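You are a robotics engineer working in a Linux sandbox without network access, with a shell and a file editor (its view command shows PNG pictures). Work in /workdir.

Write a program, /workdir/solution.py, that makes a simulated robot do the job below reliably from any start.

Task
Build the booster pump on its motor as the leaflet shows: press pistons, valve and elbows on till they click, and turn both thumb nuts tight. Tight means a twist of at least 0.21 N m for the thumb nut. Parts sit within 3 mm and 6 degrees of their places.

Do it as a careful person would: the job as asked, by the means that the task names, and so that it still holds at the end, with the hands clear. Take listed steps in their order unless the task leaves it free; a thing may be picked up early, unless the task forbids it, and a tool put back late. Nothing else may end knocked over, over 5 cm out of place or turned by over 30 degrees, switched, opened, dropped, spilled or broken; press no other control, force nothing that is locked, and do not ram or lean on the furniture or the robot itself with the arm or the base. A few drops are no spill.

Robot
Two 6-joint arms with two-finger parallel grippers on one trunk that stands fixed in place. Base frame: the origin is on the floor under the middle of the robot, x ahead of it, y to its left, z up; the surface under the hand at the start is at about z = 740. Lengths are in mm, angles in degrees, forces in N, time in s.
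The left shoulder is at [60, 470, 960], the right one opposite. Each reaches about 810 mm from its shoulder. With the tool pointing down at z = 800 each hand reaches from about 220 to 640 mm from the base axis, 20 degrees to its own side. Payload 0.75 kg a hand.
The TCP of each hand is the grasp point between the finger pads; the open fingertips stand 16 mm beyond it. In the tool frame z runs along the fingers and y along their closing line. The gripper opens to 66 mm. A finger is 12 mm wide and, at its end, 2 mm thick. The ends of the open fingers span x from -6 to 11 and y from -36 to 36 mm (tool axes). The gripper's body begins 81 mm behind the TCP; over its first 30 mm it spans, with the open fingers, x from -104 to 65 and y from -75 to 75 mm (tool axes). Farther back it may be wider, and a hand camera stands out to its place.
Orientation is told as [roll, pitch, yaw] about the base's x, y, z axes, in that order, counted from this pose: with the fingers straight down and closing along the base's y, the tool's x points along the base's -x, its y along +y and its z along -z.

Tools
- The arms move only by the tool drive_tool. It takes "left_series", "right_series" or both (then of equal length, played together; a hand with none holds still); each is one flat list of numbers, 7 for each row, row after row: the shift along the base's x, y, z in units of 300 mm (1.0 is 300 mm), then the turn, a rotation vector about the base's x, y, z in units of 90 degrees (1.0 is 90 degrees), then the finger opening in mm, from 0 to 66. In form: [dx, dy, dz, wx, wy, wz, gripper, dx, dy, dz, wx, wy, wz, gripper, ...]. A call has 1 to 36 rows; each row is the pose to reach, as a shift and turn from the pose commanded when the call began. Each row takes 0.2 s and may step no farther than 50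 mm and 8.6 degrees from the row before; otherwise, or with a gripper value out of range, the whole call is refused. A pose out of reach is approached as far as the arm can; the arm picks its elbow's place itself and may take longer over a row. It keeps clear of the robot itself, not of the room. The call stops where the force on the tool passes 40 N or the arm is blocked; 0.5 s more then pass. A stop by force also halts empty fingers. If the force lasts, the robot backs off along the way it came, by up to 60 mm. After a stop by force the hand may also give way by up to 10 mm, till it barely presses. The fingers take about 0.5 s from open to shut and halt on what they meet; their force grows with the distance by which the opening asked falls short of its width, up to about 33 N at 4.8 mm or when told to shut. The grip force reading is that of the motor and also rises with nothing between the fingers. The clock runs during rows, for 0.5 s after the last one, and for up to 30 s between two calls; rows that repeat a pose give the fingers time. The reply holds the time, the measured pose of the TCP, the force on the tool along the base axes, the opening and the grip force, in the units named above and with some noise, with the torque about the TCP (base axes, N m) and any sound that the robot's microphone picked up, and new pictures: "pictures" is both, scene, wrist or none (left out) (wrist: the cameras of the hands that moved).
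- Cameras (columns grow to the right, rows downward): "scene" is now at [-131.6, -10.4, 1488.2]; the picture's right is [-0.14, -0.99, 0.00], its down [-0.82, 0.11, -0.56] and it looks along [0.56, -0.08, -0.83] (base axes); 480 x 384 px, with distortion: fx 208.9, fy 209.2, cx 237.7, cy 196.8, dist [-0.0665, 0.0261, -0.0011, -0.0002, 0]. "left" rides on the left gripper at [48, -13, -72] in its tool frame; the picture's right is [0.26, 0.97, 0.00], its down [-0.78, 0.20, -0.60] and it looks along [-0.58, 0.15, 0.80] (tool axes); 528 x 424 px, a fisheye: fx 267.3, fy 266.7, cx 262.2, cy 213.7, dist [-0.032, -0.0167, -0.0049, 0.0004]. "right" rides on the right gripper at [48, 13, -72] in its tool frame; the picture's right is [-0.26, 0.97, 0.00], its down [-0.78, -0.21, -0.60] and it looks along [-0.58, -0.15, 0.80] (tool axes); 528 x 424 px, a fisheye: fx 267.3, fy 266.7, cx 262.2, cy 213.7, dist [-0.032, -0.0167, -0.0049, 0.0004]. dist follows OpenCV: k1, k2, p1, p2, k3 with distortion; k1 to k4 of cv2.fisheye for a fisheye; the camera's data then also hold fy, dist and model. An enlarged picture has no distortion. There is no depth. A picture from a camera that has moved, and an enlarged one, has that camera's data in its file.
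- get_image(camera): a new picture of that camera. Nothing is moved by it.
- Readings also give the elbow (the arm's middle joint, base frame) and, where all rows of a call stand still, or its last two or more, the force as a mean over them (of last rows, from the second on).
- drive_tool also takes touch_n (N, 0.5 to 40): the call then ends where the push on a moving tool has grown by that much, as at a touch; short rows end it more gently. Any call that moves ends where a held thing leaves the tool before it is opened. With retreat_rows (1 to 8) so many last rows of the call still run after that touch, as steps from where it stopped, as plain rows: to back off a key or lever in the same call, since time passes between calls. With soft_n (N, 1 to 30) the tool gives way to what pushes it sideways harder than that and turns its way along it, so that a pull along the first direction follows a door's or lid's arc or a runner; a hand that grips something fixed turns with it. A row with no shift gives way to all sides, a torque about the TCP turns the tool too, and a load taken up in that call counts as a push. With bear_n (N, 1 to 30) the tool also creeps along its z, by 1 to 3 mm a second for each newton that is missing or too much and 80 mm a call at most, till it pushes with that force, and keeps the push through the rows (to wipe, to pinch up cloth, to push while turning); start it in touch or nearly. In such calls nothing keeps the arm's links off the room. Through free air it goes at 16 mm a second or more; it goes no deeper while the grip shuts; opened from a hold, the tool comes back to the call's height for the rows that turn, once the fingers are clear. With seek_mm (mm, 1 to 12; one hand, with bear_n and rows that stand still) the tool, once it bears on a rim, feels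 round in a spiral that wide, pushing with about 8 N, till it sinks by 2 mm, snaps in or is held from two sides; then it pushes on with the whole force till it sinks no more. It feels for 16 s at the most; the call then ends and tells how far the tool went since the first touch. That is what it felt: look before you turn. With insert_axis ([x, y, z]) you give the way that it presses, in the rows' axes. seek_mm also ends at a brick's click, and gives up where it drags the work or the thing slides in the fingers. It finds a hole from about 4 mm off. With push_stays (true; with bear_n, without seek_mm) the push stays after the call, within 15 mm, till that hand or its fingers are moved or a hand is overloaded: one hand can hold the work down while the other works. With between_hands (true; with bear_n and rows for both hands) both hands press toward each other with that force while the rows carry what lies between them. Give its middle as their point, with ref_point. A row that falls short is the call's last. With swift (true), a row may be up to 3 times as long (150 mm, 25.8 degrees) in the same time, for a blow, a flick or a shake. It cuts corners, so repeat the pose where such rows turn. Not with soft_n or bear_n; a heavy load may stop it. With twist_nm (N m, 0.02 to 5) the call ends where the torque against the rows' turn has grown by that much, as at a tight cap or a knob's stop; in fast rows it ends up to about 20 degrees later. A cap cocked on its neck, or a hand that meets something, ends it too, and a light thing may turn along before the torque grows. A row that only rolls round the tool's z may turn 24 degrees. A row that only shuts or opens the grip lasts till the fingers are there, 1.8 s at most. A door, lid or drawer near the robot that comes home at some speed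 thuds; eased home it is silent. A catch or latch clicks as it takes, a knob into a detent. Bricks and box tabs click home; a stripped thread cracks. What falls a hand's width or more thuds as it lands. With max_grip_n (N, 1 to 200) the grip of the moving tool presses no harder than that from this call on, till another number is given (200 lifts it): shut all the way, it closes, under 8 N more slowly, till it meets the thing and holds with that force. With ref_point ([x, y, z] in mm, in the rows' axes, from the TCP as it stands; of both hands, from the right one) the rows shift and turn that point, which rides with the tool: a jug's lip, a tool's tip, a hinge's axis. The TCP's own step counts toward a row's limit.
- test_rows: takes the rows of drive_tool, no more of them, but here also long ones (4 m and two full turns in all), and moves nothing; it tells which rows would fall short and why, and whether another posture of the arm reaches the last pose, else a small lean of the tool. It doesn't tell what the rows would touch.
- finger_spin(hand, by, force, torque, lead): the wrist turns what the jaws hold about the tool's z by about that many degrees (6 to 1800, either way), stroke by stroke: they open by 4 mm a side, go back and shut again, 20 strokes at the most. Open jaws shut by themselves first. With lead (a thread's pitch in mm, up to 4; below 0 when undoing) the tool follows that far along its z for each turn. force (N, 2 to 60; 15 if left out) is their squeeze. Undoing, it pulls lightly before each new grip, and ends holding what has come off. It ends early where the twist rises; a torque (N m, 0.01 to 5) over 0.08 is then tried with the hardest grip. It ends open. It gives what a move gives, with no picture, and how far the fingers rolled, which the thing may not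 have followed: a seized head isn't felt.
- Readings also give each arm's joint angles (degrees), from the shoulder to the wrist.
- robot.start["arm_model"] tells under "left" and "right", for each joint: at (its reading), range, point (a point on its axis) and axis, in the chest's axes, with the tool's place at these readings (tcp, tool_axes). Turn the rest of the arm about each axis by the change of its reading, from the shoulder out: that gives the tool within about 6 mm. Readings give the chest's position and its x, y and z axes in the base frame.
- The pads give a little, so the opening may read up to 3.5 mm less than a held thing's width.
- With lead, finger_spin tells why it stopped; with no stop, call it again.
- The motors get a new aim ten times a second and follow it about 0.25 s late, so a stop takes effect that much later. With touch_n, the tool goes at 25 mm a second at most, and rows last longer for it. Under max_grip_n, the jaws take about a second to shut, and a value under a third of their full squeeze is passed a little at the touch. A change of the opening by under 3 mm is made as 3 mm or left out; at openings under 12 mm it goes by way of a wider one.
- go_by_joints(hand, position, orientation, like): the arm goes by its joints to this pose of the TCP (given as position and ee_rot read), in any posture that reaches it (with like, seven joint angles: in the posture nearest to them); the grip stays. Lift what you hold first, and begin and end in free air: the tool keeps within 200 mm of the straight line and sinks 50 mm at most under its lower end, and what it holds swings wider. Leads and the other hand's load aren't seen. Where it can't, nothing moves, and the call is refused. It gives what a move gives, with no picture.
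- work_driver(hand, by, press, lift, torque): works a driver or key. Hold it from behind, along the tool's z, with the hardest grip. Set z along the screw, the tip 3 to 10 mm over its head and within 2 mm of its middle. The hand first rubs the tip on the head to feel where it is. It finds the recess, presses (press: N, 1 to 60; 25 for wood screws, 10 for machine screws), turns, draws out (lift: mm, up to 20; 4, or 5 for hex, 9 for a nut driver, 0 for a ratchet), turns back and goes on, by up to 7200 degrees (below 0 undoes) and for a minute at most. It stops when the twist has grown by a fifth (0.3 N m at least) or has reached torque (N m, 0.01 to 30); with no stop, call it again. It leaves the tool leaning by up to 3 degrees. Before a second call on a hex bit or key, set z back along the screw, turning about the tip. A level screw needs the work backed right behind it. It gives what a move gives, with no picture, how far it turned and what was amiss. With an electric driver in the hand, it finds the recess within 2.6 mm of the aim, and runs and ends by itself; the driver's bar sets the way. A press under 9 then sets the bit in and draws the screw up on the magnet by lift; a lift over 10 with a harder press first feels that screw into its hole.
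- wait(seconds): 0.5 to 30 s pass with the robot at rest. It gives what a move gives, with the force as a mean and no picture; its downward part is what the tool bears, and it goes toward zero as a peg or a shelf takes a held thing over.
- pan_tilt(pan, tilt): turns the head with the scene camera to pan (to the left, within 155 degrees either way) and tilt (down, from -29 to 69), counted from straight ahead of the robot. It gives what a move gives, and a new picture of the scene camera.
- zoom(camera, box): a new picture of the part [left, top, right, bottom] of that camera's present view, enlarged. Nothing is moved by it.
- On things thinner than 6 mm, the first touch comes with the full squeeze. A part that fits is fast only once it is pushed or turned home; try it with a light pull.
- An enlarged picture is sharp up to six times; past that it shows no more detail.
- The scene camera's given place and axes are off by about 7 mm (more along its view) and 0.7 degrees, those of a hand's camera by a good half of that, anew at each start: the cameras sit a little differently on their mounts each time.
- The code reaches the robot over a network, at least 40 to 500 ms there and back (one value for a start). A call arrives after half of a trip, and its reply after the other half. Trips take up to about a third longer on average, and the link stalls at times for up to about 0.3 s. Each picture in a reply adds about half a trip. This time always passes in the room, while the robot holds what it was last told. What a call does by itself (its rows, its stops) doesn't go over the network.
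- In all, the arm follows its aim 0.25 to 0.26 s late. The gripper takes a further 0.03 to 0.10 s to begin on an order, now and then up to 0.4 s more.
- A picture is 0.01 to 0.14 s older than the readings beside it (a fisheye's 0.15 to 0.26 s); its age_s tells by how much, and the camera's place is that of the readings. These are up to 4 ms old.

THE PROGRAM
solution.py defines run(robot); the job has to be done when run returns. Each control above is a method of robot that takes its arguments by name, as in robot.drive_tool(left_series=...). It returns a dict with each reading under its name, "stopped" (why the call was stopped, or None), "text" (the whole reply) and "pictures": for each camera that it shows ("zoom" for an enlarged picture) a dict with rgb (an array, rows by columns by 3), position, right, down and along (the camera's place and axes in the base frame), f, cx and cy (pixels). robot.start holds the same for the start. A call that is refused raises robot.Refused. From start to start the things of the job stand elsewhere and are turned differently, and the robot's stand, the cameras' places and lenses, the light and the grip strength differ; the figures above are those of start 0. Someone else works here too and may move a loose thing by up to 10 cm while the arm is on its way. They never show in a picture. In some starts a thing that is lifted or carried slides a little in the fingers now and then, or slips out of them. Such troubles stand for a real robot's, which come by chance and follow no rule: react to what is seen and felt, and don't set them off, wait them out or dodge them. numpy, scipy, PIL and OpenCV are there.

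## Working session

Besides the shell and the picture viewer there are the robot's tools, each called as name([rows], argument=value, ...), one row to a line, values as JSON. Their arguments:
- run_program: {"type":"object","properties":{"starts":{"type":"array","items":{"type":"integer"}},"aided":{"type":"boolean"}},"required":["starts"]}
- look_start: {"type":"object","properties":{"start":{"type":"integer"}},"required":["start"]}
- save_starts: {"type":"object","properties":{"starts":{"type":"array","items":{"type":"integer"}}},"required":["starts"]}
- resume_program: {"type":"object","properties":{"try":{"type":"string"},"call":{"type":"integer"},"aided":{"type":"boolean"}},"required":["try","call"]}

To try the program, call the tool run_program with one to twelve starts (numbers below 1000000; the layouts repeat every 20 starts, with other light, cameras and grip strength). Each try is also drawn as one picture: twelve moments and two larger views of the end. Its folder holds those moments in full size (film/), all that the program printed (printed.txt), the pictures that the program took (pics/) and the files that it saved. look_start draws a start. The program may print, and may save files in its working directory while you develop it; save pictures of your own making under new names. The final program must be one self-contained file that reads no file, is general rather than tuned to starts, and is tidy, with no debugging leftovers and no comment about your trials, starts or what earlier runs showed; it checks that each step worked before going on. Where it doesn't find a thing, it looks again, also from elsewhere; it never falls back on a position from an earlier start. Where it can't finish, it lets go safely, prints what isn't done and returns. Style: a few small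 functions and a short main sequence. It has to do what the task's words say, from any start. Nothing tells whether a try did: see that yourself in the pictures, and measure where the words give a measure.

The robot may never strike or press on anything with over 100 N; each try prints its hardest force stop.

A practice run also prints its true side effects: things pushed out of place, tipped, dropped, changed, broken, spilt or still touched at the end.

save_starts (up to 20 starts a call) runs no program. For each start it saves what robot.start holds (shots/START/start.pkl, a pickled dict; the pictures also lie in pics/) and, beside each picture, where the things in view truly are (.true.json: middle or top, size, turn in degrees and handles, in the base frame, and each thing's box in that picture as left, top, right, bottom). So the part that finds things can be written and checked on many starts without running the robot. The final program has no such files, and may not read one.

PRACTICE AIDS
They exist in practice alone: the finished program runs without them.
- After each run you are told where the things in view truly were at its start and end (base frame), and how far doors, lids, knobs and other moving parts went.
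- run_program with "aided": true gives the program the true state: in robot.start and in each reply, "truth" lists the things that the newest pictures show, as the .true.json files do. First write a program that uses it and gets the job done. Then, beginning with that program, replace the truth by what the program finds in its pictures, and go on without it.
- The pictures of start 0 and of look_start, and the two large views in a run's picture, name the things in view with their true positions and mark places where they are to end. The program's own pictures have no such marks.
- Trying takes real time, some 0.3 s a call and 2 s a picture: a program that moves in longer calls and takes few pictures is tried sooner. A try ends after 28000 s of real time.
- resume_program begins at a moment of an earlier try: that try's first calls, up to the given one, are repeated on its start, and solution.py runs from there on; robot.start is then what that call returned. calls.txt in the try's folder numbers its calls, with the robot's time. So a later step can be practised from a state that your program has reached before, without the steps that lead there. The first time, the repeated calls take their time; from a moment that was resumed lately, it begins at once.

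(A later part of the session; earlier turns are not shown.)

```bash
cd /workdir; cut -c1-200 runs/009_start0/log.txt | tail -n +201; cat src/a_geometry.py src/b_parts.py src/c_kinematics.py
```

```text
[142] L t255 n1 drive housing to (403.9 15.2 927.3) err (1.7 -0.8 0.4) rot (-0.1 -0.4 0.0) F (4.5 -7.4 0.9) M (0.07 0.04 -0.02) g 55.1 q (53 47 37 0 91 23) 
[143] L t256 n1 drive housing to (403.9 15.2 927.3) err (0.8 0.3 -1.2) rot (0.0 0.0 0.0) F (3.4 -5.9 -0.1) M (-0.02 -0.08 0.01) g 55.1 q (53 47 37 1 91 23) 
[144] L t257 n1 drive housing to (403.9 15.2 927.3) err (-0.8 0.5 -3.6) rot (0.1 0.4 -0.1) F (7.1 -8.1 0.4) M (0.05 0.02 0.02) g 55.1 q (53 47 38 1 91 22) 
[145] L t258 n1 drive housing to (403.9 15.2 927.3) err (-1.1 0.6 0.0) rot (0.3 0.1 -0.1) F (0.3 0.1 -3.2) M (-0.04 -0.05 -0.03) g 55.1 q (53 47 37 0 91 23) 
[146] L t259 n1 drive housing to (403.9 15.2 927.3) err (1.8 -2.5 7.5) rot (-0.7 -0.7 -0.1) F (2.9 -4.3 -0.7) M (0.04 0.07 0.02) g 55.1 q (53 47 36 0 91 23) 
[147] L t261 n2 drive housing to (403.9 15.2 927.3) err (1.4 -0.4 -1.9) rot (-0.3 -0.0 0.2) F (6.0 -8.5 0.0) M (0.05 0.00 -0.02) g 55.1 q (53 47 38 1 90 23) 
[148] L t262 n1 drive housing to (403.9 15.2 927.3) err (-0.4 -1.0 5.0) rot (-0.4 -0.1 0.0) F (-1.5 1.7 -3.4) M (-0.05 -0.06 -0.01) g 55.1 q (53 47 37 1 91 23) 
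[149] L t263 n1 drive housing to (403.9 15.2 927.3) err (-0.3 -1.7 -0.6) rot (-0.2 -0.1 -0.1) F (1.4 -1.6 0.8) M (0.03 0.05 0.01) g 55.1 q (53 47 37 1 91 23) 
[150] L t264 n1 drive housing to (403.9 15.2 925.3) err (-0.2 -0.5 -0.9) rot (0.2 0.1 0.0) F (5.3 -6.8 -0.2) M (0.07 0.06 0.02) g 55.1 q (53 47 37 0 91 23) 
[151] L t265 n1 drive housing to (403.9 15.2 923.3) err (-0.1 -0.5 -0.4) rot (0.2 0.1 -0.0) F (4.5 -7.8 0.5) M (0.07 0.06 0.01) g 55.1 q (53 47 38 0 90 23) 
[152] L t266 n1 drive housing to (403.9 15.2 921.3) err (-0.2 0.1 -1.8) rot (0.3 0.3 -0.1) F (5.8 -7.9 -0.6) M (0.07 0.04 0.00) g 55.1 q (53 47 38 1 90 23) 
[153] L t267 n1 drive housing to (403.9 15.2 919.3) err (-0.1 -0.1 -2.3) rot (0.3 0.3 -0.2) F (6.1 -6.8 0.6) M (0.05 0.11 -0.01) g 55.1 q (53 47 39 1 90 23) 
[154] L t268 n1 drive housing to (403.9 15.2 914.3) err (0.2 0.6 -4.7) rot (0.5 0.1 0.1) F (6.8 -8.1 -0.7) M (0.06 0.02 0.03) g 55.1 q (53 47 40 0 88 23) 
[155] L t270 n1 drive housing to (403.9 15.2 909.3) err (-0.1 0.9 -4.7) rot (0.4 0.2 0.1) F (4.8 -6.1 -1.3) M (-0.05 -0.07 0.01) g 55.1 q (53 47 42 0 87 23) 
[156] L t271 n1 drive housing to (403.9 15.2 904.3) err (-0.4 0.7 -2.9) rot (0.3 0.4 0.0) F (6.4 -8.0 0.0) M (0.07 0.00 -0.04) g 55.1 q (53 47 43 1 86 23) 
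[157] L t272 n1 drive housing to (403.9 15.2 899.3) err (-0.8 -0.3 -0.5) rot (0.1 0.4 -0.1) F (6.0 -7.2 0.2) M (0.06 -0.06 0.04) g 55.1 q (53 47 43 1 86 23) 
[158] L t273 n1 drive housing to (403.9 15.2 894.3) err (-0.8 0.3 -3.0) rot (0.5 0.0 -0.1) F (5.8 -7.5 -0.6) M (0.08 0.03 0.00) g 55.1 q (53 47 45 0 84 23) 
[159] L t274 n1 drive housing to (403.9 15.2 889.3) err (-0.8 0.5 -1.8) rot (0.3 0.1 -0.1) F (5.1 -8.3 -0.6) M (0.05 0.02 0.03) g 55.1 q (53 47 45 0 83 23) 
[160] L t275 n1 drive housing to (403.9 15.2 884.3) err (-0.8 0.6 -2.2) rot (0.2 0.2 -0.1) F (5.8 -7.6 -0.2) M (0.04 0.05 -0.01) g 55.1 q (53 47 46 1 82 23) 
[161] L t276 n1 drive housing to (403.9 15.2 879.3) err (-0.5 -0.2 0.5) rot (-0.0 0.2 -0.1) F (4.8 -6.2 -1.7) M (0.09 0.04 -0.02) g 55.1 q (53 47 47 1 82 23) 
[162] L t277 n1 drive housing to (403.9 15.2 874.3) err (0.0 0.6 -0.2) rot (0.0 -0.1 0.1) F (1.4 -0.9 0.3) M (0.07 0.07 0.03) g 55.1 q (53 47 48 0 80 23) 
[163] L t278 n1 drive housing to (403.9 15.2 869.3) err (-0.3 0.9 -2.4) rot (0.1 0.0 -0.1) F (2.4 -3.2 0.9) M (0.03 -0.02 0.00) g 55.1 q (53 47 49 0 79 23) 
[164] L t280 n1 drive housing to (403.9 15.2 864.3) err (0.3 0.4 0.8) rot (-0.1 -0.1 -0.1) F (0.9 -1.2 -0.7) M (0.05 0.05 0.02) g 55.1 q (53 47 49 0 79 23) 
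[165] L t281 n1 drive housing to (403.9 15.2 859.3) err (-0.9 0.4 -1.5) rot (-0.1 -0.1 -0.0) F (2.6 -3.8 -0.3) M (0.01 0.06 0.03) g 55.1 q (53 47 51 0 77 23) 
[166] L t282 n1 drive housing to (403.9 15.2 854.3) err (-0.9 0.6 1.9) rot (-0.1 -0.1 -0.1) F (1.4 -1.7 -1.1) M (-0.06 -0.02 -0.05) g 55.1 q (53 47 51 0 77 23) 
[167] L t283 n1 drive housing to (403.9 15.2 850.3) err (0.3 -0.8 4.0) rot (-0.3 -0.3 0.2) F (-1.1 2.1 2.4) M (0.09 0.18 -0.04) g 55.1 q (53 47 51 0 77 23) 
[167] -- release
[168] L t284 n2 tips (405.4 13.2 860.0) F (-1.2 1.8 0.6) M (0.08 0.03 0.02) g 61.2 q (53 47 51 1 77 23) {'max_grip_n': 200}
[169] L t286 n4 Fingers to (405.4 13.2 890.0) err (-0.2 1.3 -4.4) rot (0.4 0.1 0.2) F (-0.2 0.6 -1.8) M (-0.04 -0.07 -0.03) g 61.2 q (53 47 47 1 81 23) 
[170]   fit p170 left  motor         ok  sh 0.83 me 0.83 n 292 d (-0.4 0.1 0.4 -0.0 -0.0 0.1) sd (0.7 0.7 0.7 0.2 0.2 0.2) 0.2s
[170]   fit p170 left  drive housing ok  sh 0.86 me 0.85 n 223 d (0.2 -0.6 0.4 -0.3 -0.0 0.3) sd (0.6 0.6 1.0 1.0 1.0 1.0) 0.1s
[170] ==== checkpoint 3 real 291s
[170]       motor (404.0 15.2 851.3 0.0 -0.1 -30.8)
[170]       drive housing (0.5 -0.4 0.4 -0.3 -0.0 0.3)
[170]       wobble plate (0.0 0.0 -0.0 -0.0 -0.0 90.0)
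[170]       cam bearing (-0.1 -0.1 0.4 0.1 -0.6 170.0)
"""Builds the booster pump on its motor in the order of the leaflet.

The parts are found by fitting their outlines to enlarged pictures. One Kalman filter holds
their poses together with the errors of the arms and the cameras. Lengths are in mm, angles
in degrees, forces in N.
"""
import collections
import functools
import itertools

import cv2
import numpy as np
from numpy.linalg import inv, norm, solve
from scipy.spatial import ConvexHull
from scipy.spatial.transform import Rotation


class Trouble(Exception):
    """A step did not work."""


# ---------------------------------------------------------------- poses

def pose(rotation, position):
    T = np.eye(4)
    T[:3, :3], T[:3, 3] = rotation, position
    return T


def at(x=0, y=0, z=0, yaw=0):
    c, s = np.cos(np.radians(yaw)), np.sin(np.radians(yaw))
    return np.array([[c, -s, 0, x], [s, c, 0, y], [0, 0, 1, z], [0, 0, 0, 1.0]])


def pitched(angle):
    c, s = np.cos(np.radians(angle)), np.sin(np.radians(angle))
    return np.array([[c, 0, s, 0], [0, 1, 0, 0], [-s, 0, c, 0], [0, 0, 0, 1.0]])


def rolled(angle):
    c, s = np.cos(np.radians(angle)), np.sin(np.radians(angle))
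    return np.array([[1, 0, 0, 0], [0, c, -s, 0], [0, s, c, 0], [0, 0, 0, 1.0]])


def twist(v):
    """The pose of a shift and a rotation vector."""
    return pose(cv2.Rodrigues(np.radians(np.array(v[3:], float)))[0], v[:3])


def untwist(T):
    return np.r_[T[:3, 3], Rotation.from_matrix(T[:3, :3]).as_rotvec(degrees=True)]


def small(T):
    """Like untwist, for a pose that is hardly turned."""
    return np.r_[T[:3, 3], np.degrees([T[2, 1] - T[1, 2], T[0, 2] - T[2, 0], T[1, 0] - T[0, 1]]) / 2]


def carried(T):
    """Turns a small motion in a frame's axes into that of a frame which rides on it at T."""
    R, (x, y, z) = T[:3, :3].T, np.radians(T[:3, 3])
    return np.block([[R, R @ [[0, z, -y], [-z, 0, x], [y, -x, 0]]], [np.zeros((3, 3)), R]])


def moved(T, points):
    return np.asarray(points, float) @ T[:3, :3].T + T[:3, 3]


def yaw_of(T):
    return np.degrees(np.arctan2(T[1, 0] - T[0, 1], T[0, 0] + T[1, 1]))


def tilt_of(T):
    return np.degrees(np.arccos(np.clip(T[2, 2], -1, 1)))


def wrap(angle, period=360):
    return (angle + period / 2) % period - period / 2


def compass(step):
    angles = np.radians(np.arange(0, 360, step))
    return np.c_[np.cos(angles), np.sin(angles)]


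# ---------------------------------------------------------------- shapes

class Solid:
    """A convex solid, given by its planes, with points and directions along its edges."""
    planes = None
    points = tangents = np.zeros((0, 3))

    def edges(self, eye):
        return self.points, self.tangents

    def distance(self, points):
        return (points @ self.planes[:, :3].T + self.planes[:, 3]).max(-1)

    def hides(self, points, eye, margin):
        if self.planes is None:
            return np.zeros(len(points), bool)
        a = points @ self.planes[:, :3].T + self.planes[:, 3] - margin
        b = self.planes[:, :3] @ eye + self.planes[:, 3] - margin
        t = a / (a - b + 1e-12)
        return (b > 0).any() & ~((a > 0) & (b > 0)).any(1) & (np.where(a > 0, t, 0).max(1) < np.where(b > 0, t, 1).min(1))


class Hull(Solid):
    """The hull of some corners; lines are the pairs of corners that show as edges."""

    def __init__(self, corners, lines=()):
        self.skin = corners = np.array(corners, float)
        self.planes = np.unique(ConvexHull(corners).equations.round(6), axis=0)
        for i, j in lines:
            along = corners[j] - corners[i]
            count = int(np.ceil(norm(along) / 1.5))
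            self.points = np.vstack([self.points, corners[i] + np.outer((np.arange(count) + .5) / count, along)])
            self.tangents = np.vstack([self.tangents, np.tile(along / norm(along), (count, 1))])


class Prism(Solid):
    """The hull of some discs (x, y, radius), drawn out from one height to another.

    shown names the edges to look for: t for the top rim, b for the bottom rim, s for the sides.
    """

    def __init__(self, discs, low, high, shown="tbs", place=np.eye(4), step=2.0):
        discs, rays, sides = np.array(discs, float), compass(2), compass(10)
        outer = discs[np.argmax(rays @ discs[:, :2].T + discs[:, 2], 1)]
        self.outline = outer[:, :2] + outer[:, 2:] * rays
        self.shown, self.place = shown, place
        self.heights = low + (high - low) * (lambda n: (np.arange(n) + .5) / n)(max(2, round((high - low) / step)))
        rim, along = self.along_rim(step)
        levels = [z for letter, z in (("t", high), ("b", low)) if letter in shown]
        if levels:
            self.points = moved(place, np.vstack([np.c_[rim, np.full(len(rim), z)] for z in levels]))
            self.tangents = np.tile(np.c_[along, np.zeros(len(rim))], (len(levels), 1)) @ place[:3, :3].T
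        levels = np.linspace(low, high, 2 + int((high - low) / 6))
        self.skin = moved(place, np.vstack([np.c_[rim, np.full(len(rim), z)] for z in levels]))
        if high > low:
            walls = np.c_[sides, np.zeros(len(sides)), -(self.outline @ sides.T).max(0)]
            self.planes = np.vstack([walls, [0, 0, 1, -high], [0, 0, -1, low]]) @ inv(place)

    def along_rim(self, step):
        loop = np.vstack([self.outline, self.outline[:1]])
        length = np.r_[0, np.cumsum(norm(np.diff(loop, axis=0), axis=1))]
        count = max(8, round(length[-1] / step))
        stations = (np.arange(count) + .5) * length[-1] / count
        before, rim, after = (np.stack([np.interp((stations + d) % length[-1], length, c) for c in loop.T], 1)
                              for d in (-.2, 0, .2))
        return rim, (after - before) / norm(after - before, axis=1)[:, None]

    def edges(self, eye):
        if "s" not in self.shown:
            return self.points, self.tangents
        rays = self.outline - moved(inv(self.place), eye)[:2]
        ahead = rays.mean(0)
        bearing = np.arctan2(rays @ [-ahead[1], ahead[0]], rays @ ahead)
        sides = [[*self.outline[i], z] for i in (bearing.argmin(), bearing.argmax()) for z in self.heights]
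        return (np.vstack([self.points, moved(self.place, sides)]),
                np.vstack([self.tangents, np.tile(self.place[:3, 2], (len(sides), 1))]))


def rod(radius, low, high, shown="tbs", x=0, y=0, **more):
    return Prism([(x, y, radius)], low, high, shown, **{"step": 1.2 if radius < 15 else 2.0, **more})


def ring(radius, z, x=0, y=0):
    return rod(radius, z, z, "t", x, y)


def box(xs, ys, zs):
    return Hull(list(itertools.product(xs, ys, zs)))


# ---------------------------------------------------------------- the parts and the gripper

TABLE_Z, TRAY_DEPTH, STAND_HEIGHT = 740, 4, 12
FLANGE_Z = TABLE_Z + 111.4
STUDS, STUD_TIP = (-42, 42), 73.5
OVAL = [(0, 0, 28)] + [(x, 0, 10) for x in STUDS]
PEGS = [(10.6 * x, 10.6 * y) for x in (-1, 1) for y in (-1, 1)]
SPIGOTS = (-17, 17)
WHITE, PALE, GREY, DARK, BLACK = (228, 232, 232), (165, 170, 172), (108, 110, 108), (64, 68, 72), (46, 48, 51)
ORANGE, YELLOW, BRASS, RED, BLUE = (180, 97, 35), (175, 148, 34), (117, 92, 27), (145, 46, 42), (62, 115, 200)
SIDEWAYS = at(z=23.4) @ pitched(90)


def plate(height, shown="tb"):
    return [Prism(OVAL, 0, height, shown)] + [ring(3.6, height, x) for x in STUDS]


class Kind:
    """What is known of a sort of part. Its origin is the middle of its underside.

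    period: the turn after which it is the same again (0: round)
    paint: pairs of a colour and the points that have it
    width, grip_z, squeeze: where and how hard it is held
    """

    def __init__(self, name, solids, period, paint, width=56, grip_z=0, squeeze=200, rests=TRAY_DEPTH, headings=None):
        self.name, self.solids, self.period, self.paint = name, solids, period, paint
        self.width, self.grip_z, self.squeeze, self.rests = width, grip_z, squeeze, rests
        self.headings = headings or {0: [0], 90: range(0, 90, 15), 180: range(-21, 22, 7)}[period]
        self.ajar = width + 5
        self.skin = np.vstack([s.skin for s in solids if s.planes is not None])
        self.radius = norm(self.skin[:, :2], axis=1).max()
        self.height = self.skin[:, 2].max()


def spots(radius, z, x=0, y=0):
    return np.c_[compass(45) * radius + [x, y], np.full(8, z + .5)]


def lobes(z):
    return np.vstack([spots(4, z, 31), spots(4, z, -31)])


MOTOR = Kind("motor", [
    Prism(OVAL, -7.8, 0, "tb"), rod(35, -16.2, -8.5, "tb"), rod(33.4, -94.3, -16.2, "s", step=4),
    Prism([(78 * x, 58.7 * y, 1) for x in (-1, 1) for y in (-1, 1)], -111, -101.4, "t", step=5),
    rod(3.9, 0, 10, "bs"), ring(2.9, 10.7),
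    *(s for x in STUDS for s in (rod(2.75, 0, 57, "s", x, step=2), rod(3, 57, STUD_TIP - 1, "s", x),
                                 ring(2, STUD_TIP, x), ring(3.65, 0, x), rod(3.8, -101, -98, "t", x * 1.567)))],
    180, [(PALE, lobes(0)), (DARK, spots(50, -101))], rests=FLANGE_Z - TABLE_Z)
BEARING = Kind("cam bearing", [rod(12, 0, 11.3, "bs"), *(ring(r, 11.7) for r in (11.4, 10.16, 7.22, 4.27))],
               0, [(GREY, spots(6, 12))], width=24, grip_z=3)
WOBBLE = Kind("wobble plate", [rod(20.5, 0, 15.7), *(ring(r, 15.9, x * 1.045, y * 1.045) for x, y in PEGS for r in (2, 4.1))],
              90, [(ORANGE, spots(9, 16))], width=41, grip_z=4)
HOUSING = Kind("drive housing", [*plate(19.6), ring(21.85, 19.6)], 180, [(WHITE, lobes(20))], grip_z=6)
DIAPHRAGM = Kind("diaphragm", [*plate(3, "t"), *(rod(2.6, 3, 8.5, "tbs", x, y) for x, y in PEGS)],
                 180, [(DARK, np.vstack([lobes(3), spots(5, 3)]))], grip_z=-4, squeeze=12, rests=STAND_HEIGHT)
PISTON = Kind("piston", [rod(7, 0, 9.2, "bs"), ring(6.4, 9.8)], 0, [(YELLOW, spots(3.5, 10))], width=14, grip_z=2.5)
VALVE_PLATE = Kind("valve plate", [*plate(15), rod(2.9, 15, 20, "bs"), *(ring(1.5, 15, x, y) for x, y in 17 * compass(30))],
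                   180, [(WHITE, lobes(15)), (WHITE, spots(11, 15))], grip_z=4)
VALVE = Kind("outlet valve", [rod(10.8, 0, 1.4, "t"), rod(6.1, 1.4, 11.3, "ts")], 0, [(RED, spots(3.5, 11))],
             width=12.2, grip_z=4)
GASKET = Kind("head gasket", [*plate(2, "t"), ring(21.8, 2)], 180, [(BLUE, lobes(2))],
              grip_z=-4, squeeze=10, rests=STAND_HEIGHT)
HEAD = Kind("pump head", [*plate(17.8), *(s for y in SPIGOTS for s in (
    rod(10.6, 17.8, 23.3, "t", 0, y), rod(4.75, 23.3, 35.5, "bs", 0, y), ring(2.6, 37, 0, y)))],
    180, [(BLACK, lobes(18)), (GREY, np.vstack([spots(7.5, 23, 0, y) for y in SPIGOTS]))], grip_z=5)
NUT = Kind("thumb nut", [rod(14.1, 4, 14, "tbs"), rod(6, 0, 4, ""), ring(3.25, 14)], 0, [(BRASS, spots(9, 14))],
           width=28.4, grip_z=4)
ELBOW = Kind("elbow", [rod(9.7, 0, 33, "bs"), ring(8.8, 34), rod(9.7, 8, 26.3, "ts", place=SIDEWAYS),
                       rod(8.1, 26.3, 29.3, "t", place=SIDEWAYS)],
             360, [(PALE, np.vstack([spots(4, 34), spots(3, 33, 17)]))], width=19.4, grip_z=20,
             headings=[h + d for h in (0, 180) for d in (-12, 0, 12)])

TIP = at(3.3, 0, 16.3)
FINGER = [(-4.9, 0, 0), (4.85, 0, 0), (4.8, 1.8, 0), (-4.9, 1.75, 0),
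          (-18.85, 3.8, -36), (11.85, 3.8, -36), (11.85, 17.9, -36), (-18.85, 17.8, -36)]
FINGER_BASE = [(x, y, z) for x in (-33, 22) for y, z in ((6, -72), (29, -72), (7, -96), (28, -96))]
PALM = [box((-35, 28), (-76, 76), (-130, -85)), box((-120, -35), (-24, 24), (-160, -98)),
        box((28, 62), (-26, 26), (-110, -84)), box((-42, 30), (-32, 32), (-230, -130))]


@functools.lru_cache(256)
def gripper(opening):
    """The gripper's solids; its origin is the middle between the fingertips."""
    lines = [(0, 1), (1, 2), (2, 3), (0, 4), (1, 5), (2, 6), (3, 7)]
    solids = []
    for side in (-1, 1):
        tip, base = ((np.array(c) + [0, opening / 2, 0]) * [1, side, 1] for c in (FINGER, FINGER_BASE))
        solids += [Hull(tip, lines), Hull(np.vstack([tip[4:], base]))]
    return solids + PALM


# ---------------------------------------------------------------- the arm's joints

UPPER_ARM, FOREARM, HAND = np.hypot(59.55, 300), 300, 200
CRANK = np.degrees(np.arctan2(59.55, 300))
LONGEST_REACH = 594
LOWEST, HIGHEST = np.array([[-170, -60, 15, -150, 14, -168], [170, 66, 160, 150, 120, 168]])
TOOL_AXES = pitched(90)
DOWN = pitched(180)


def leaning(heading, lean):
    """The tool's axes when its fingers point down and, by lean, toward a heading."""
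    return at(yaw=heading) @ pitched(-lean) @ DOWN


class Linkage:
    """An arm's kinematics. The left arm's joints count mirrored."""

    def __init__(self, shoulder):
        self.shoulder = np.array(shoulder)
        self.sense = np.where([1, 0, 0, 1, 0, 1], -np.sign(shoulder[1]), 1)

    def forward(self, joints):
        waist, lift, elbow, roll, bend, spin = joints * self.sense
        return (at(*self.shoulder, waist) @ pitched(lift) @ at(59.55, 0, 300) @ pitched(elbow - 90) @ at(FOREARM)
                @ rolled(roll) @ pitched(bend) @ at(HAND) @ rolled(spin) @ TOOL_AXES)

    def inverse(self, T):
        wrist = T[:3, 3] - HAND * T[:3, 2] - self.shoulder
        reach = min(norm(wrist), UPPER_ARM + FOREARM - .01)
        waist = np.degrees(np.arctan2(wrist[1], wrist[0]))
        inner = np.arccos(np.clip((UPPER_ARM ** 2 + reach ** 2 - FOREARM ** 2) / (2 * UPPER_ARM * reach), -1, 1))
        outer = np.arccos(np.clip((reach ** 2 - UPPER_ARM ** 2 - FOREARM ** 2) / (2 * UPPER_ARM * FOREARM), -1, 1))
        lift = np.degrees(np.arctan2(norm(wrist[:2]), wrist[2]) - inner) - CRANK
        elbow = np.degrees(outer) + CRANK
        R = (at(yaw=waist) @ pitched(lift + elbow - 90)).T @ T @ TOOL_AXES.T
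        hand = np.degrees([np.arctan2(R[1, 0], -R[2, 0]), np.arccos(np.clip(R[0, 0], -1, 1)), np.arctan2(R[0, 1], R[0, 2])])
        return np.r_[waist, lift, elbow, hand] * self.sense

    def jacobian(self, joints):
        """How the tool moves, in its own axes, for a degree at each joint."""
        back = inv(self.forward(joints))
        return np.array([small(back @ self.forward(joints + step)) for step in np.eye(6) * 1e-3]).T * 1e3

    def heading(self, point):
        return np.degrees(np.arctan2(point[1] - self.shoulder[1], point[0] - self.shoulder[0]))
```

```bash
cd /workdir; cat src/d_belief.py src/e_vision.py
```

```text
# ---------------------------------------------------------------- where things are

def spread(shift, turn):
    """Standard deviations of a pose; each is one number or three."""
    return np.r_[np.broadcast_to(shift, 3), np.broadcast_to(turn, 3)].astype(float)


class Belief:
    """A Kalman filter of the errors of all frames, six numbers for each."""

    def __init__(self):
        self.frames, self.cov = [], np.zeros((0, 0))

    def add(self, frame):
        self.frames.append(frame)
        self.cov = np.pad(self.cov, (0, 6))
        return slice(len(self.cov) - 6, len(self.cov))

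    def learn(self, H, information, pull):
        """Takes in a measurement of H times the errors; pull is its information times its value."""
        cross = self.cov @ H.T
        gain = cross @ inv(np.eye(6) + information @ H @ cross)
        step = gain @ pull
        self.cov -= gain @ information @ cross.T
        self.cov = (self.cov + self.cov.T) / 2 + np.diag((.04 * step) ** 2)
        for frame in self.frames:
            frame.correct(step[frame.slot])


class Frame:
    """A pose in a parent frame, or in the room."""

    def __init__(self, belief, parent, local, doubt):
        self.belief, self.slot = belief, belief.add(self)
        self.put(parent, local, doubt)

    def put(self, parent, local, doubt):
        self.parent, self.local = parent, local
        self.belief.cov[self.slot] = self.belief.cov[:, self.slot] = 0
        self.loosen(doubt)

    @property
    def T(self):
        return self.parent.T @ self.local if self.parent else self.local

    def jacobian(self):
        J = carried(self.local) @ self.parent.jacobian() if self.parent else np.zeros((6, len(self.belief.cov)))
        J[:, self.slot] += np.eye(6)
        return J

    def correct(self, step):
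        self.local = self.local @ twist(step)

    def seen_from(self, other):
        """This frame's pose in another one, and how that depends on the errors."""
        if other is None:
            return self.T, self.jacobian()
        T = inv(other.T) @ self.T
        return T, self.jacobian() - carried(T) @ other.jacobian()

    def loosen(self, doubt, along=(0, 0, 0)):
        """Adds doubt along this frame's axes, and along a vector in the room."""
        vector = np.r_[np.dot(along, self.T[:3, :3]), 0, 0, 0] if any(along) else np.zeros(6)
        self.belief.cov[self.slot, self.slot] += np.diag(doubt ** 2) + np.outer(vector, vector)

    def ride_on(self, parent):
        self.local, H = self.seen_from(parent)
        self.parent, cov = parent, self.belief.cov
        cov[self.slot] = H @ cov
        cov[:, self.slot] = cov @ H.T

    def expect(self, other, T, doubt):
        """Takes in that this frame lies at about T in another one."""
        present, H = self.seen_from(other)
        information = np.diag(doubt ** -2)
        self.belief.learn(H, information, information @ untwist(inv(present) @ T))


class Joints(Frame):
    """The true pose of a tool. Its errors are the offsets of the joints' readings."""

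    def __init__(self, belief, linkage):
        super().__init__(belief, None, None, spread(1, (3, 2.5, 2.5)))
        self.linkage, self.read, self.offsets = linkage, np.zeros(6), np.zeros(6)

    @property
    def T(self):
        return self.linkage.forward(self.read + self.offsets)

    def jacobian(self):
        J = np.zeros((6, len(self.belief.cov)))
        J[:, self.slot] = self.linkage.jacobian(self.read + self.offsets)
        return J

    def correct(self, step):
        self.offsets = self.offsets + step


class Flex(Frame):
    """What the offsets do not explain. It changes as the arm moves."""
    DOUBT = spread(.6, .15)

    def __init__(self, belief, parent):
        super().__init__(belief, parent, np.eye(4), self.DOUBT)

    def fade(self, travel):
        kept = np.exp(-travel / 80)
        self.local = twist(kept * untwist(self.local))
        self.belief.cov[self.slot] *= kept
        self.belief.cov[:, self.slot] *= kept
        self.loosen(self.DOUBT * np.sqrt(1 - kept ** 2))


class Part(Frame):
    def __init__(self, belief, kind):
        super().__init__(belief, None, np.eye(4), spread(0, 0))
        self.kind, self.solids = kind, kind.solids


class Fingers(Frame):
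    def __init__(self, belief, parent):
        super().__init__(belief, parent, TIP, spread(.7, .2))
        self.opening = 66

    @property
    def solids(self):
        return gripper(round(self.opening, 1))


# ---------------------------------------------------------------- pictures

def camera_pose(data):
    axes = np.array([data["right"], data["down"], data["along"]]).T
    return pose(Rotation.from_matrix(axes).as_matrix(), data["position"])


class Picture:
    """A picture without distortion, and how well shapes fit it. Poses are in the camera's frame."""
    WAYS = compass(22.5)[:8]

    def __init__(self, rgb, f, cx, cy):
        self.f, self.middle = f, np.array([cx, cy])
        self.image = cv2.GaussianBlur(rgb.astype(np.float32), (0, 0), .7)
        self.size = np.array(rgb.shape[1::-1])
        self.maps = {}

    def pixels(self, points):
        return points[..., :2] / points[..., 2:] * self.f + self.middle

    def sample(self, uv):
        uv = uv.astype(np.float32)
        return cv2.remap(self.image, uv[..., 0], uv[..., 1], cv2.INTER_CUBIC, borderMode=cv2.BORDER_REPLICATE)

    def in_view(self, points, T, solids, others, border=4):
        """Which points of a shape at T are in the picture and hidden neither by it nor by others."""
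        ahead, eye = moved(T, points), inv(T)[:3, 3]
        uv = self.pixels(ahead)
        seen = (ahead[:, 2] > 15) & ((uv > border) & (uv < self.size - 1 - border)).all(1)
        for solid in solids:
            seen[seen] = ~solid.hides(points[seen], eye, -.25)
        for place, shape, margin in others:
            back = inv(place)
            for solid in shape:
                seen[seen] = ~solid.hides(moved(back, ahead[seen]), back[:3, 3], margin)
        return seen

    def outline(self, solids, T, others=(), border=4):
        """The points and directions of the edges in view."""
        points, tangents = (np.vstack(each) for each in zip(*(s.edges(inv(T)[:3, 3]) for s in solids)))
        seen = self.in_view(points, T, solids, others, border)
        return points[seen], tangents[seen]

    def project(self, points, tangents, T):
        uv = self.pixels(moved(T, points))
        along = self.pixels(moved(T, points + .05 * tangents)) - uv
        return uv, along[:, ::-1] * [1, -1] / (norm(along, axis=1)[:, None] + 1e-12)

    def nearest_edges(self, uv, normals, reach):
        """How far along each normal an edge lies, and how strong it is."""
        steps = np.arange(-reach - 1.5, reach + 1.6, .5)
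        line, aside = uv[:, None] + steps[:, None] * normals[:, None], (normals[:, ::-1] * [1.2, -1.2])[:, None]
        left, middle, right = (self.sample(line + k * aside) for k in (-1, 0, 1))
        profile = (left + middle + right) / 3
        slope = norm(profile[:, 2:] - profile[:, :-2], axis=2)
        before, peak, after, steps = slope[:, :-2], slope[:, 1:-1], slope[:, 2:], steps[2:-2]
        is_edge = (peak >= before) & (peak > after) & (peak > 2.5) & (peak > .7 * norm(left - right, axis=2)[:, 2:-2])
        merit = is_edge * np.sqrt(peak) * np.exp(-1.5 * (steps / reach) ** 2)
        best = np.arange(len(uv)), merit.argmax(1)
        bulge = np.minimum(before - 2 * peak + after, -1e-6)[best]
        return steps[best[1]] + np.clip(.25 * (before - after)[best] / bulge, -.5, .5), (peak * is_edge)[best]

    def edge_maps(self, shrink):
        """For each of eight ways: how much the shrunk picture has an edge across it."""
        if shrink not in self.maps:
            image = cv2.GaussianBlur(self.image, (0, 0), .5 * shrink)[::shrink, ::shrink]
            gx, gy = cv2.Sobel(image, -1, 1, 0) / 8, cv2.Sobel(image, -1, 0, 1) / 8
            slopes = np.array([norm(gx * c + gy * s, axis=2) for c, s in self.WAYS], np.float32)
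            nearby = cv2.GaussianBlur(slopes.max(0), (0, 0), 2)
            clear = np.clip((slopes - np.roll(slopes, 4, 0)) / (nearby + 3), 0, 1)
            self.maps[shrink] = [np.pad(cv2.GaussianBlur(m, (0, 0), .8), 100, constant_values=.1) for m in clear]
        return self.maps[shrink]

    def colour_map(self, colour, shrink):
        if (colour, shrink) not in self.maps:
            self.maps[colour, shrink] = np.pad(likeness(self.image[::shrink, ::shrink], colour), 100)
        return self.maps[colour, shrink]

    def shifted(self, maps, uv, reach, shrink):
        """The mean of the maps, each at its pixel, for all shifts up to reach; gives the shifts too."""
        r = int(min(np.ceil(reach / shrink), 48))
        corners = np.clip((uv / shrink).round().astype(int), -50, self.size // shrink + 50) + 100 - r
        total = np.zeros((2 * r + 1, 2 * r + 1), np.float32)
        for values, (x, y) in zip(maps, corners.tolist()):
            total += values[y:y + 2 * r + 1, x:x + 2 * r + 1]
        return np.dstack(np.mgrid[-r:r + 1, -r:r + 1][::-1]) * shrink, total / len(uv)

    def shifted_edges(self, points, tangents, T, reach, shrink):
        uv, normals = self.project(points, tangents, T)
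        maps = self.edge_maps(shrink)
        return self.shifted([maps[way] for way in np.abs(normals @ self.WAYS.T).argmax(1)], uv, reach, shrink)

    def shifted_paint(self, paint, T, reach, shrink):
        return np.mean([self.shifted(itertools.repeat(self.colour_map(colour, shrink)), self.pixels(moved(T, points)),
                                     reach, shrink)[1] for colour, points in paint], 0)

    def slopes(self, points, T):
        """How the pixels of some points move with the pose."""
        return np.stack([self.pixels(moved(T @ twist(step), points)) - self.pixels(moved(T, points))
                         for step in np.eye(6) * 1e-3], -1) * 1e3

    def guesses(self, solids, T, cov, others):
        """The likeliest poses near T, from random ones each shifted over the picture."""
        points, tangents = self.outline(solids, T, others, border=-20)
        if len(points) < 12:
            return []
        points, tangents = (a[::1 + len(points) // 150] for a in (points, tangents))
        slopes = self.slopes(points, T)
        H = slopes.mean(0)
        scatter = H @ cov @ H.T + np.eye(2)
        gain = cov @ H.T @ inv(scatter)
        rest = cov - gain @ H @ cov
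        reach, warp = 3.5 * np.sqrt(np.trace(scatter)), np.sqrt(np.einsum("nij,jk,nik->", slopes, rest, slopes) / len(points))
        shrink = int(np.clip(max(reach / 48, warp / 4, self.f / T[2, 3] / 4) + .7, 1, 6))
        random, found = np.random.default_rng(0), []
        for i in range(int(np.clip(6 * (warp / shrink) ** 2, 1, 120))):
            step = random.multivariate_normal(np.zeros(6), rest, check_valid="ignore") * (i > 0)
            shifts, scores = self.shifted_edges(points, tangents, T @ twist(step), reach, shrink)
            scores -= .006 * ((shifts @ inv(scatter)) * shifts).sum(2)
            for _ in range(2):
                best = np.unravel_index(scores.argmax(), scores.shape)
                found.append((scores[best], T @ twist(step + gain @ shifts[best])))
                scores[norm(shifts - shifts[best], axis=2) < 3.5 * shrink] = -1
        found.sort(key=lambda each: -each[0])
        return [(guess, 3 * shrink) for score, guess in found[:6] if score > .7 * found[0][0]]

    def refine(self, solids, start, reach, T, cov, others=()):
        """Fits a shape's edges from a start; T and cov are what is known beforehand."""
        prior, pose_now = inv(cov + 1e-6 * np.eye(6)), start
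        close = max(1, .2 * self.f / T[2, 3])
        for turn, reach in enumerate(np.geomspace(max(reach, 2.5 * close), 2 * close, 6)):
            if turn % 3 == 0:
                points, tangents = self.outline(solids, pose_now, others)
            if len(points) < 12:
                return Fit(T, 0, 0, None, None)
            uv, normals = self.project(points, tangents, pose_now)
            offsets, strength = self.nearest_edges(uv, normals, reach)
            J, step = np.einsum("ni,nij->nj", normals, self.slopes(points, pose_now)), np.zeros(6)
            away = untwist(inv(T) @ pose_now)
            for _ in range(4):
                miss = offsets - J @ step
                weight = np.minimum(strength / 12, 1) / (1 + (miss / (.3 * reach)) ** 2) ** 2 / close ** 2
                step = solve(J.T * weight @ J + prior, J.T @ (weight * offsets) - prior @ away)
            pose_now = pose_now @ twist(step)
        share, information = np.mean((strength > 0) & (abs(miss) < close)), J.T * weight @ J
        surprise = (away + step) @ prior @ (away + step)
        pull = information @ away + J.T @ (weight * offsets)
        return Fit(pose_now, share, share - .004 * surprise, *self.temper(information, pull, points, pose_now))

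    def temper(self, information, pull, points, T):
        """Allows for the shapes being slightly off, which tells most along the line of sight."""
        middle = points.mean(0)
        size = 2 * np.sqrt(points.var(0).sum())
        sight = inv(T)[:3, 3] - middle
        errors = np.c_[np.diag(spread(.08, 8 / size + .03)), np.r_[sight * .25 / size, 0, 0, 0]]
        errors = carried(at(*-middle)) @ errors
        softer = inv(np.eye(6) + information @ errors @ errors.T)
        return softer @ information, softer @ pull

    def fit(self, solids, T, cov, others=()):
        fits = [self.refine(solids, guess, reach, T, cov, others) for guess, reach in self.guesses(solids, T, cov, others)]
        return max(fits, key=lambda fit: fit.merit, default=Fit(T, 0, 0, None, None))

    def painted(self, paint, T):
        """How well the colours of a part at T are there, from 0 to 1."""
        return np.mean([np.median(likeness(self.sample(self.pixels(moved(T, points))[None]), colour))
                        for colour, points in paint])


def likeness(rgb, colour):
    red, green, blue = np.moveaxis(np.log((np.maximum(rgb, 0) + 8) / np.add(colour, 8)), -1, 0)
    return 1 / (1 + ((red - green) / .25) ** 2 + ((green - blue) / .35) ** 2 + (green / .6) ** 2)


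Fit = collections.namedtuple("Fit", "T share merit information pull")


def stitched(tiles):
    """One picture from several enlargements by a camera that stood still."""
    f = min(tile["f"] for tile in tiles)
    lows = np.array([-np.array([t["cx"], t["cy"]]) * f / t["f"] for t in tiles])
    highs = lows + [np.array(t["rgb"].shape[1::-1]) * f / t["f"] for t in tiles]
    middle, size = -lows.min(0), np.ptp(np.vstack([lows, highs]), axis=0).astype(int).tolist()
    total = 0
    for tile, low in zip(tiles, lows):
        fade = np.outer(*(np.bartlett(n) for n in tile["rgb"].shape[:2]))[..., None] ** 2
        warp = np.c_[np.eye(2) * f / tile["f"], low + middle]
        total = total + cv2.warpAffine(np.dstack([tile["rgb"] * fade, fade]), warp, size)
    return Picture(total[..., :3] / (total[..., 3:] + 1e-12), f, *middle)


def search(picture, camera, kind, place, extent):
    """Where a kind of part may stand upright in a rectangle of the table: scores and fits, the best first."""
    view, z = inv(camera), TABLE_Z + kind.rests
    scale = picture.f / moved(view, [*place, z])[2]
    shrink = int(np.clip(scale * np.interp(kind.radius, (7, 50), (.9, 1.6)) + .5, 1, 6))
    cells = [middle + half * ((np.arange(n) + .5) * 2 / n - 1)
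             for middle, half, n in zip(place, extent, np.ceil(np.divide(extent, 35 * shrink / scale)))]
    found, kept = [], []
    for x, y, yaw in itertools.product(*cells, np.arange(0, kind.period or 1, np.interp(kind.radius, (20, 50), (15, 7.5)))):
        T = view @ at(x, y, z, yaw)
        points, tangents = picture.outline(kind.solids, T, border=-80)
        if len(points) < 12:
            continue
        shifts, scores = picture.shifted_edges(*(a[::1 + len(points) // 100] for a in (points, tangents)), T, 999, shrink)
        scores *= picture.shifted_paint(kind.paint, T, 999, shrink)
        peaks = np.flatnonzero(scores == cv2.dilate(scores, np.ones((9, 9))))
        for i in peaks[np.argsort(-scores.flat[peaks])[:5]]:
            ray = camera[:3, :3] @ [*(picture.pixels(T[:3, 3]) + shifts.reshape(-1, 2)[i] - picture.middle), picture.f]
            found.append((scores.flat[i], camera[:3, 3] + ray * (z - camera[2, 3]) / ray[2], yaw))
    for score, spot, yaw in sorted(found, key=lambda each: -each[0])[:400]:
        if len(kept) < 14 and all(norm(spot - T[:3, 3]) > 10 or abs(wrap(yaw - yaw_of(T), kind.period or 1)) > 25 for T in kept):
            kept.append(at(*spot, yaw))
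    fits = [picture.fit(kind.solids, view @ T, np.diag(spread((4, 4, 4), (1, 1, 5)) ** 2)) for T in kept]
    return sorted(((fit.share * picture.painted(kind.paint, fit.T), fit) for fit in fits), key=lambda each: -each[0])
```

```bash
cd /workdir; cat src/f_robot.py src/g_rig.py
```

```text
# ---------------------------------------------------------------- cameras and arms

class Camera(Frame):
    def __init__(self, rig, name, parent, local, doubt):
        super().__init__(rig.belief, parent, local, doubt)
        self.rig, self.name, lens = rig, name, rig.robot.start["pictures"][name]
        self.size = np.array(lens["rgb"].shape[1::-1])
        self.matrix = np.array([[lens["f"], 0, lens["cx"]], [0, lens["fy"], lens["cy"]], [0, 0, 1]])
        self.dist, self.fisheye = np.array(lens["dist"], float), lens["model"] == "fisheye"

    def frame_around(self, points):
        """The corners of the part of the plain picture that shows some points."""
        ahead = moved(inv(self.T), points)[None]
        ahead[..., 2] = np.maximum(ahead[..., 2], 10)
        project = cv2.fisheye.projectPoints if self.fisheye else cv2.projectPoints
        uv = project(ahead, np.zeros(3), np.zeros(3), self.matrix, self.dist)[0].reshape(-1, 2)
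        return np.clip(uv.min(0), 0, self.size), np.clip(uv.max(0), 0, self.size)

    def zoom(self, middle, size):
        corner = np.clip(middle - size / 2, 0, self.size - size)
        return self.rig.robot.zoom(camera=self.name, box=np.r_[corner, corner + size].tolist())["pictures"]["zoom"]

    def picture(self, points, border=10):
        low, high = self.frame_around(points)
        tile = self.zoom((low + high) / 2, np.full(2, np.clip((high - low).max() + 2 * border, 90, 400)))
        return Picture(tile["rgb"], tile["f"], tile["cx"], tile["cy"])

    def panorama(self, points):
        low, high = self.frame_around(points)
        size = self.size / 4.8
        counts = np.maximum(np.ceil((high - low) / (.92 * size)), 1).astype(int)
        return stitched([self.zoom(low + (high - low) * (np.array(cell) + .5) / counts, size) for cell in np.ndindex(*counts)])


class Arm:
    """An arm and its hand. Friction holds each joint back by its play, and weight shifts it by its sag."""
    PLAY = np.array([.15, .6, .35, .2, .28, .2])
    NO_STEP = np.array([.025, .03, .05, .15, .08, .25])
    STIFFNESS = np.array([5, 5.5, 6, 2, 2.7, 1])

    def __init__(self, rig, side):
        start = rig.robot.start
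        self.rig, self.side = rig, side
        self.linkage = Linkage(np.add(start["arm_model"][side]["point"][1], start["chest position"]).round())
        self.joints = Joints(rig.belief, self.linkage)
        self.wrist = Flex(rig.belief, self.joints)
        self.fingers = Fingers(rig.belief, self.wrist)
        mount = inv(self.read_pose(start)) @ camera_pose(start["pictures"][side])
        self.camera = Camera(rig, side, self.wrist, mount, spread(3, .45))
        self.take(start)
        self.command, self.opening, self.held = self.joints.read, 66, None
        self.play, self.sag, self.way = self.PLAY, np.zeros(6), np.zeros(6)

    def read_pose(self, reply):
        turn = Rotation.from_euler("xyz", reply[self.side + "_ee_rot"], degrees=True)
        return pose(turn.as_matrix(), reply[self.side + "_position"]) @ DOWN

    def take(self, reply):
        before, self.joints.read = self.joints.read, self.linkage.inverse(self.read_pose(reply))
        self.wrist.fade(1 + 4 * norm(self.joints.read - before))
        self.force, self.torque = np.array(reply[self.side + "_ft_force"]), np.array(reply[self.side + "_torque"])
        self.fingers.opening = reply[self.side + "_opening"]

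    def joints_for(self, frame, T):
        """The readings at which a frame that rides on the hand is at T."""
        return self.linkage.inverse(T @ inv(frame.T) @ self.joints.T) - self.joints.offsets

    def send(self, aims, **options):
        """Commands some joint positions in turn; tells whether the call ran through."""
        steps = [self.command]
        for aim in aims:
            change = untwist(inv(self.linkage.forward(steps[-1])) @ self.linkage.forward(aim))
            count = int(max(norm(change[:3]) / 36, norm(change[3:]) / 7, abs(aim - steps[-1]).max() / 9)) + 1
            steps += list(np.linspace(steps[-1], aim, count + 1)[1:])
        for first in range(1, len(steps), 24):
            origin, poses = self.linkage.forward(self.command), [self.linkage.forward(q) for q in steps[first:first + 24]]
            rows = [[*(T - origin)[:3, 3] / 300, *untwist(T @ inv(origin))[3:] / 90, self.opening] for T in poses]
            reply = self.rig.call("drive_tool", **{self.side + "_series": np.ravel(rows).tolist()}, **options)
            self.command = steps[first:first + 24][-1]
            if reply["stopped"] or "out of reach" in reply["text"]:
                self.command = self.joints.read
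                return False
        return True

    def follow(self, path, free=True, **options):
        """Goes through some joint readings, commanding ahead of them by what each joint will lag."""
        start = anchor = self.joints.read
        aims, way = [], np.zeros(6)
        for joints in path:
            moving = abs(joints - anchor) > self.NO_STEP
            way, anchor = np.where(moving, np.sign(joints - anchor), way), np.where(moving, joints, anchor)
            aims.append(joints - np.where(way, self.sag - way * self.play, start - self.command))
        done = self.send(aims, **options)
        if done and free:
            miss = np.where(way, self.joints.read - self.command - self.sag + way * self.play, 0)
            short = norm(self.joints.read - start) < 6
            wider = np.clip(self.play - .2 * way * miss * (short & (way == -self.way)), .3 * self.PLAY, 3 * self.PLAY) - self.play
            self.play, self.sag = self.play + wider, self.sag + (.75 if short else 1) * miss + way * wider
        self.way = np.where(way, way, self.way)
        return done

    def line_to(self, frame, T, speed=20):
        """The joint readings along a straight line of a frame that rides on the hand; it slows toward the end."""
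        here = frame.T
        change = untwist(inv(here) @ T)
        length = max(norm(change[:3]), 4 * norm(change[3:]))
        shares = 1 - np.linspace(1, 0, int(1.5 * length / speed) + 2 + (length > 6))[1:] ** 1.5
        return [self.joints_for(frame, here @ twist(share * change)) for share in shares]

    def swing_to(self, frame, T):
        """Like line_to, but by the joints, and nowhere lower than the straight line."""
        start, goal, here = self.joints.read, self.joints_for(frame, T), frame.T
        on_hand, path = inv(self.joints.T) @ here, []
        count = int(max(norm((T - here)[:3, 3]) / 22, abs(goal - start).max() / 5)) + 3
        for share in (1 - np.cos(np.linspace(0, np.pi, count + 1)[1:])) / 2:
            joints = start + share * (goal - start)
            there = self.linkage.forward(joints + self.joints.offsets) @ on_hand
            sunk = here[2, 3] + share * (T - here)[2, 3] - there[2, 3]
            raised = self.joints_for(frame, at(z=max(sunk, 0)) @ there)
            path.append(raised if within_limits(raised) else joints)
        return path

    def go(self, frame, T, swing=False):
        if not self.follow(self.swing_to(frame, T) if swing else self.line_to(frame, T)):
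            raise Trouble(f"the {self.side} arm was stopped")

    def settle(self, frame, T, within=.35, tries=8):
        """Corrects till a frame that rides on the hand is at T; its height counts less."""
        for _ in range(tries):
            off = untwist(inv(T) @ frame.T)
            aside = (frame.T - T)[:3, 3]
            if max(norm(aside[:2]), abs(aside[2]) / 3.5, norm(off[3:]) / 2) < within:
                return
            self.go(frame, T)

    def grip(self, opening, squeeze=200):
        self.opening = opening
        self.send([self.command] * (2 if opening else 4), max_grip_n=squeeze)


def within_limits(joints):
    return ((joints > LOWEST) & (joints < HIGHEST)).all()


# ---------------------------------------------------------------- seeing

SORTS = {BEARING: 1, WOBBLE: 1, HOUSING: 1, DIAPHRAGM: 1, PISTON: 4, VALVE_PLATE: 1, VALVE: 1, GASKET: 1, HEAD: 1, NUT: 2, ELBOW: 2}
BENCH = (470, -50), (250, 510)
FITS = .5


def corners_of(middle, half):
    return np.array(list(itertools.product(*zip(np.subtract(middle, half), np.add(middle, half)))))


class Rig:
    """The robot, with all that it believes of itself and the parts."""

    def __init__(self, robot):
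        self.robot, self.belief, self.parts, self.heard = robot, Belief(), [], ""
        self.left, self.right = self.arms = Arm(self, "left"), Arm(self, "right")
        self.scene = Camera(self, "scene", None, camera_pose(robot.start["pictures"]["scene"]), spread((6, 6, 9), .6))
        self.motor = None

    def call(self, tool, **arguments):
        reply = getattr(self.robot, tool)(**arguments)
        for arm in self.arms:
            arm.take(reply)
        self.heard += " click" * reply["text"].count("click")
        return reply

    def other(self, arm):
        return self.left if arm is self.right else self.right

    def hiders(self, camera, thing):
        """What may stand between a camera and a thing."""
        view, place = inv(camera.T), thing.T[:3, 3]
        return [(view @ other.T, other.solids, .8 if isinstance(other, Fingers) else -.25)
                for other in self.parts + [arm.fingers for arm in self.arms]
                if other is not thing and norm(other.T[:3, 3] - place) < (400 if isinstance(other, Fingers) else 130)]

    def locate(self, picture, camera, thing, least=FITS):
        """Fits a thing to a picture and takes that in, if it fits."""
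        T, H = thing.seen_from(camera)
        fit = picture.fit(thing.solids, T, H @ self.belief.cov @ H.T + np.diag(spread(.1, .05) ** 2), self.hiders(camera, thing))
        if fit.merit >= least:
            self.belief.learn(H, fit.information, fit.pull)
        return fit.merit >= least

    def doubt(self, camera, thing):
        """By how many mm a thing may lie beside where a camera expects it."""
        H = thing.seen_from(camera)[1][:3]
        return np.sqrt(np.trace(H @ self.belief.cov @ H.T))


def spot_parts(rig, picture, camera, wanted, place, extent):
    """Searches a picture for so many parts of each kind; gives their kinds and poses in the camera's frame."""
    found = sorted(((score, kind, fit.T) for kind in wanted for score, fit in search(picture, camera.T, kind, place, extent)),
                   key=lambda each: -each[0])
    taken, spotted = [(part.kind, inv(camera.T) @ part.T) for part in rig.parts], []
    for score, kind, T in found:
        behind = 1.2 * moved(T, [[0, 0, kind.height / 2]])
        covered = any(solid.hides(moved(inv(there), behind), inv(there)[:3, 3], 2)[0]
                      for other, there in taken + spotted for solid in other.solids)
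        if score > .35 and not covered and sum(each is kind for each, _ in spotted) < wanted[kind]:
            spotted.append((kind, T))
    return spotted


def adopt(rig, picture, camera, part, T, height_doubt):
    """Takes in that a part stands upright where a picture shows it."""
    part.put(camera, T, spread(1.5, 2))
    part.loosen(spread(0, 0), .02 * (part.T - camera.T)[:3, 3])
    rig.locate(picture, camera, part)
    part.ride_on(None)
    part.expect(None, at(*part.T[:2, 3], TABLE_Z + part.kind.rests, yaw_of(part.T)), spread((999, 999, height_doubt), (.15, .15, 999)))


def survey(rig):
    """Finds the motor and all the parts with the scene camera."""
    picture = rig.scene.panorama(corners_of((*BENCH[0], TABLE_Z + 25), (*BENCH[1], 25)))
    for wanted in ({MOTOR: 1}, SORTS):
        for kind, T in spot_parts(rig, picture, rig.scene, wanted, *BENCH):
            rig.parts.append(Part(rig.belief, kind))
            adopt(rig, picture, rig.scene, rig.parts[-1], T, .5)
    rig.motor = rig.parts[0]
    rig.label = label_side(picture, rig.scene, rig.motor)
    rig.overview = picture


def label_side(picture, camera, motor):
    """Evidence that the label is on the motor's -y side (above 0) or opposite (below 0)."""
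    T, votes = motor.seen_from(camera)[0], 0
    eye = inv(T)[:2, 3]
    for side, angle in itertools.product((-1, 1), np.radians(np.arange(-36, 37, 6))):
        outward = side * np.array([np.sin(angle), -np.cos(angle)])
        points = np.array([[*outward * 33.8, z] for z in (-38, -44, -60, -66, -78, -84)])
        if outward @ eye > .5 * norm(eye) and picture.in_view(points, T, motor.solids, ()).all():
            light = picture.sample(picture.pixels(moved(T, points))[None])[0].mean(1) + 10
            votes += side * np.clip(np.log(np.median(light[:4]) / light[4:].mean()) - .45, -.45, .45)
    return votes


def viewpoint(arm, target, turn, leans, distances):
    """A pose of the fingertips from which the hand's camera looks past them at a point."""
    mount = arm.camera.seen_from(arm.fingers)[0]
    for distance, lean in itertools.product(distances, leans):
        axes = leaning(arm.linkage.heading(target) + turn, lean)
        T = at(*target) @ axes @ at(*-moved(mount, np.array([0, -.28, .96]) * distance))
        if strain(arm, T) < 5:
            return T
    raise Trouble(f"the {arm.side} hand finds no place to look from")


def calibrate(rig, arm):
    """Learns the errors of an arm and its camera from the motor and the hand's own fingers."""
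    camera, motor = arm.camera, rig.motor
    rig.locate(camera.picture(moved(arm.fingers.T, corners_of((0, 0, -14), (12, 42, 18)))), camera, arm.fingers, .4)
    seen = 0
    for turn, leans in ((0, (20, 30, 40, 50)), (-35, (5, 15, 25, 40, 55)), (35, (25, 35, 45, 55)), (0, (45, 55)), (20, (10, 25, 40, 55))):
        travel(rig, arm, arm.fingers, viewpoint(arm, moved(motor.T, [0, 0, 0]), turn, leans, (270, 320, 380, 450)))
        picture = camera.picture(moved(motor.T, MOTOR.skin[MOTOR.skin[:, 2] > -90]), 10 + 1.5 * rig.doubt(camera, motor))
        if rig.locate(picture, camera, motor):
            seen += 1
            rig.label += label_side(picture, camera, motor)
        if seen == 4:
            return
    if seen < 2:
        raise Trouble(f"the {arm.side} hand's camera does not find the motor")
```

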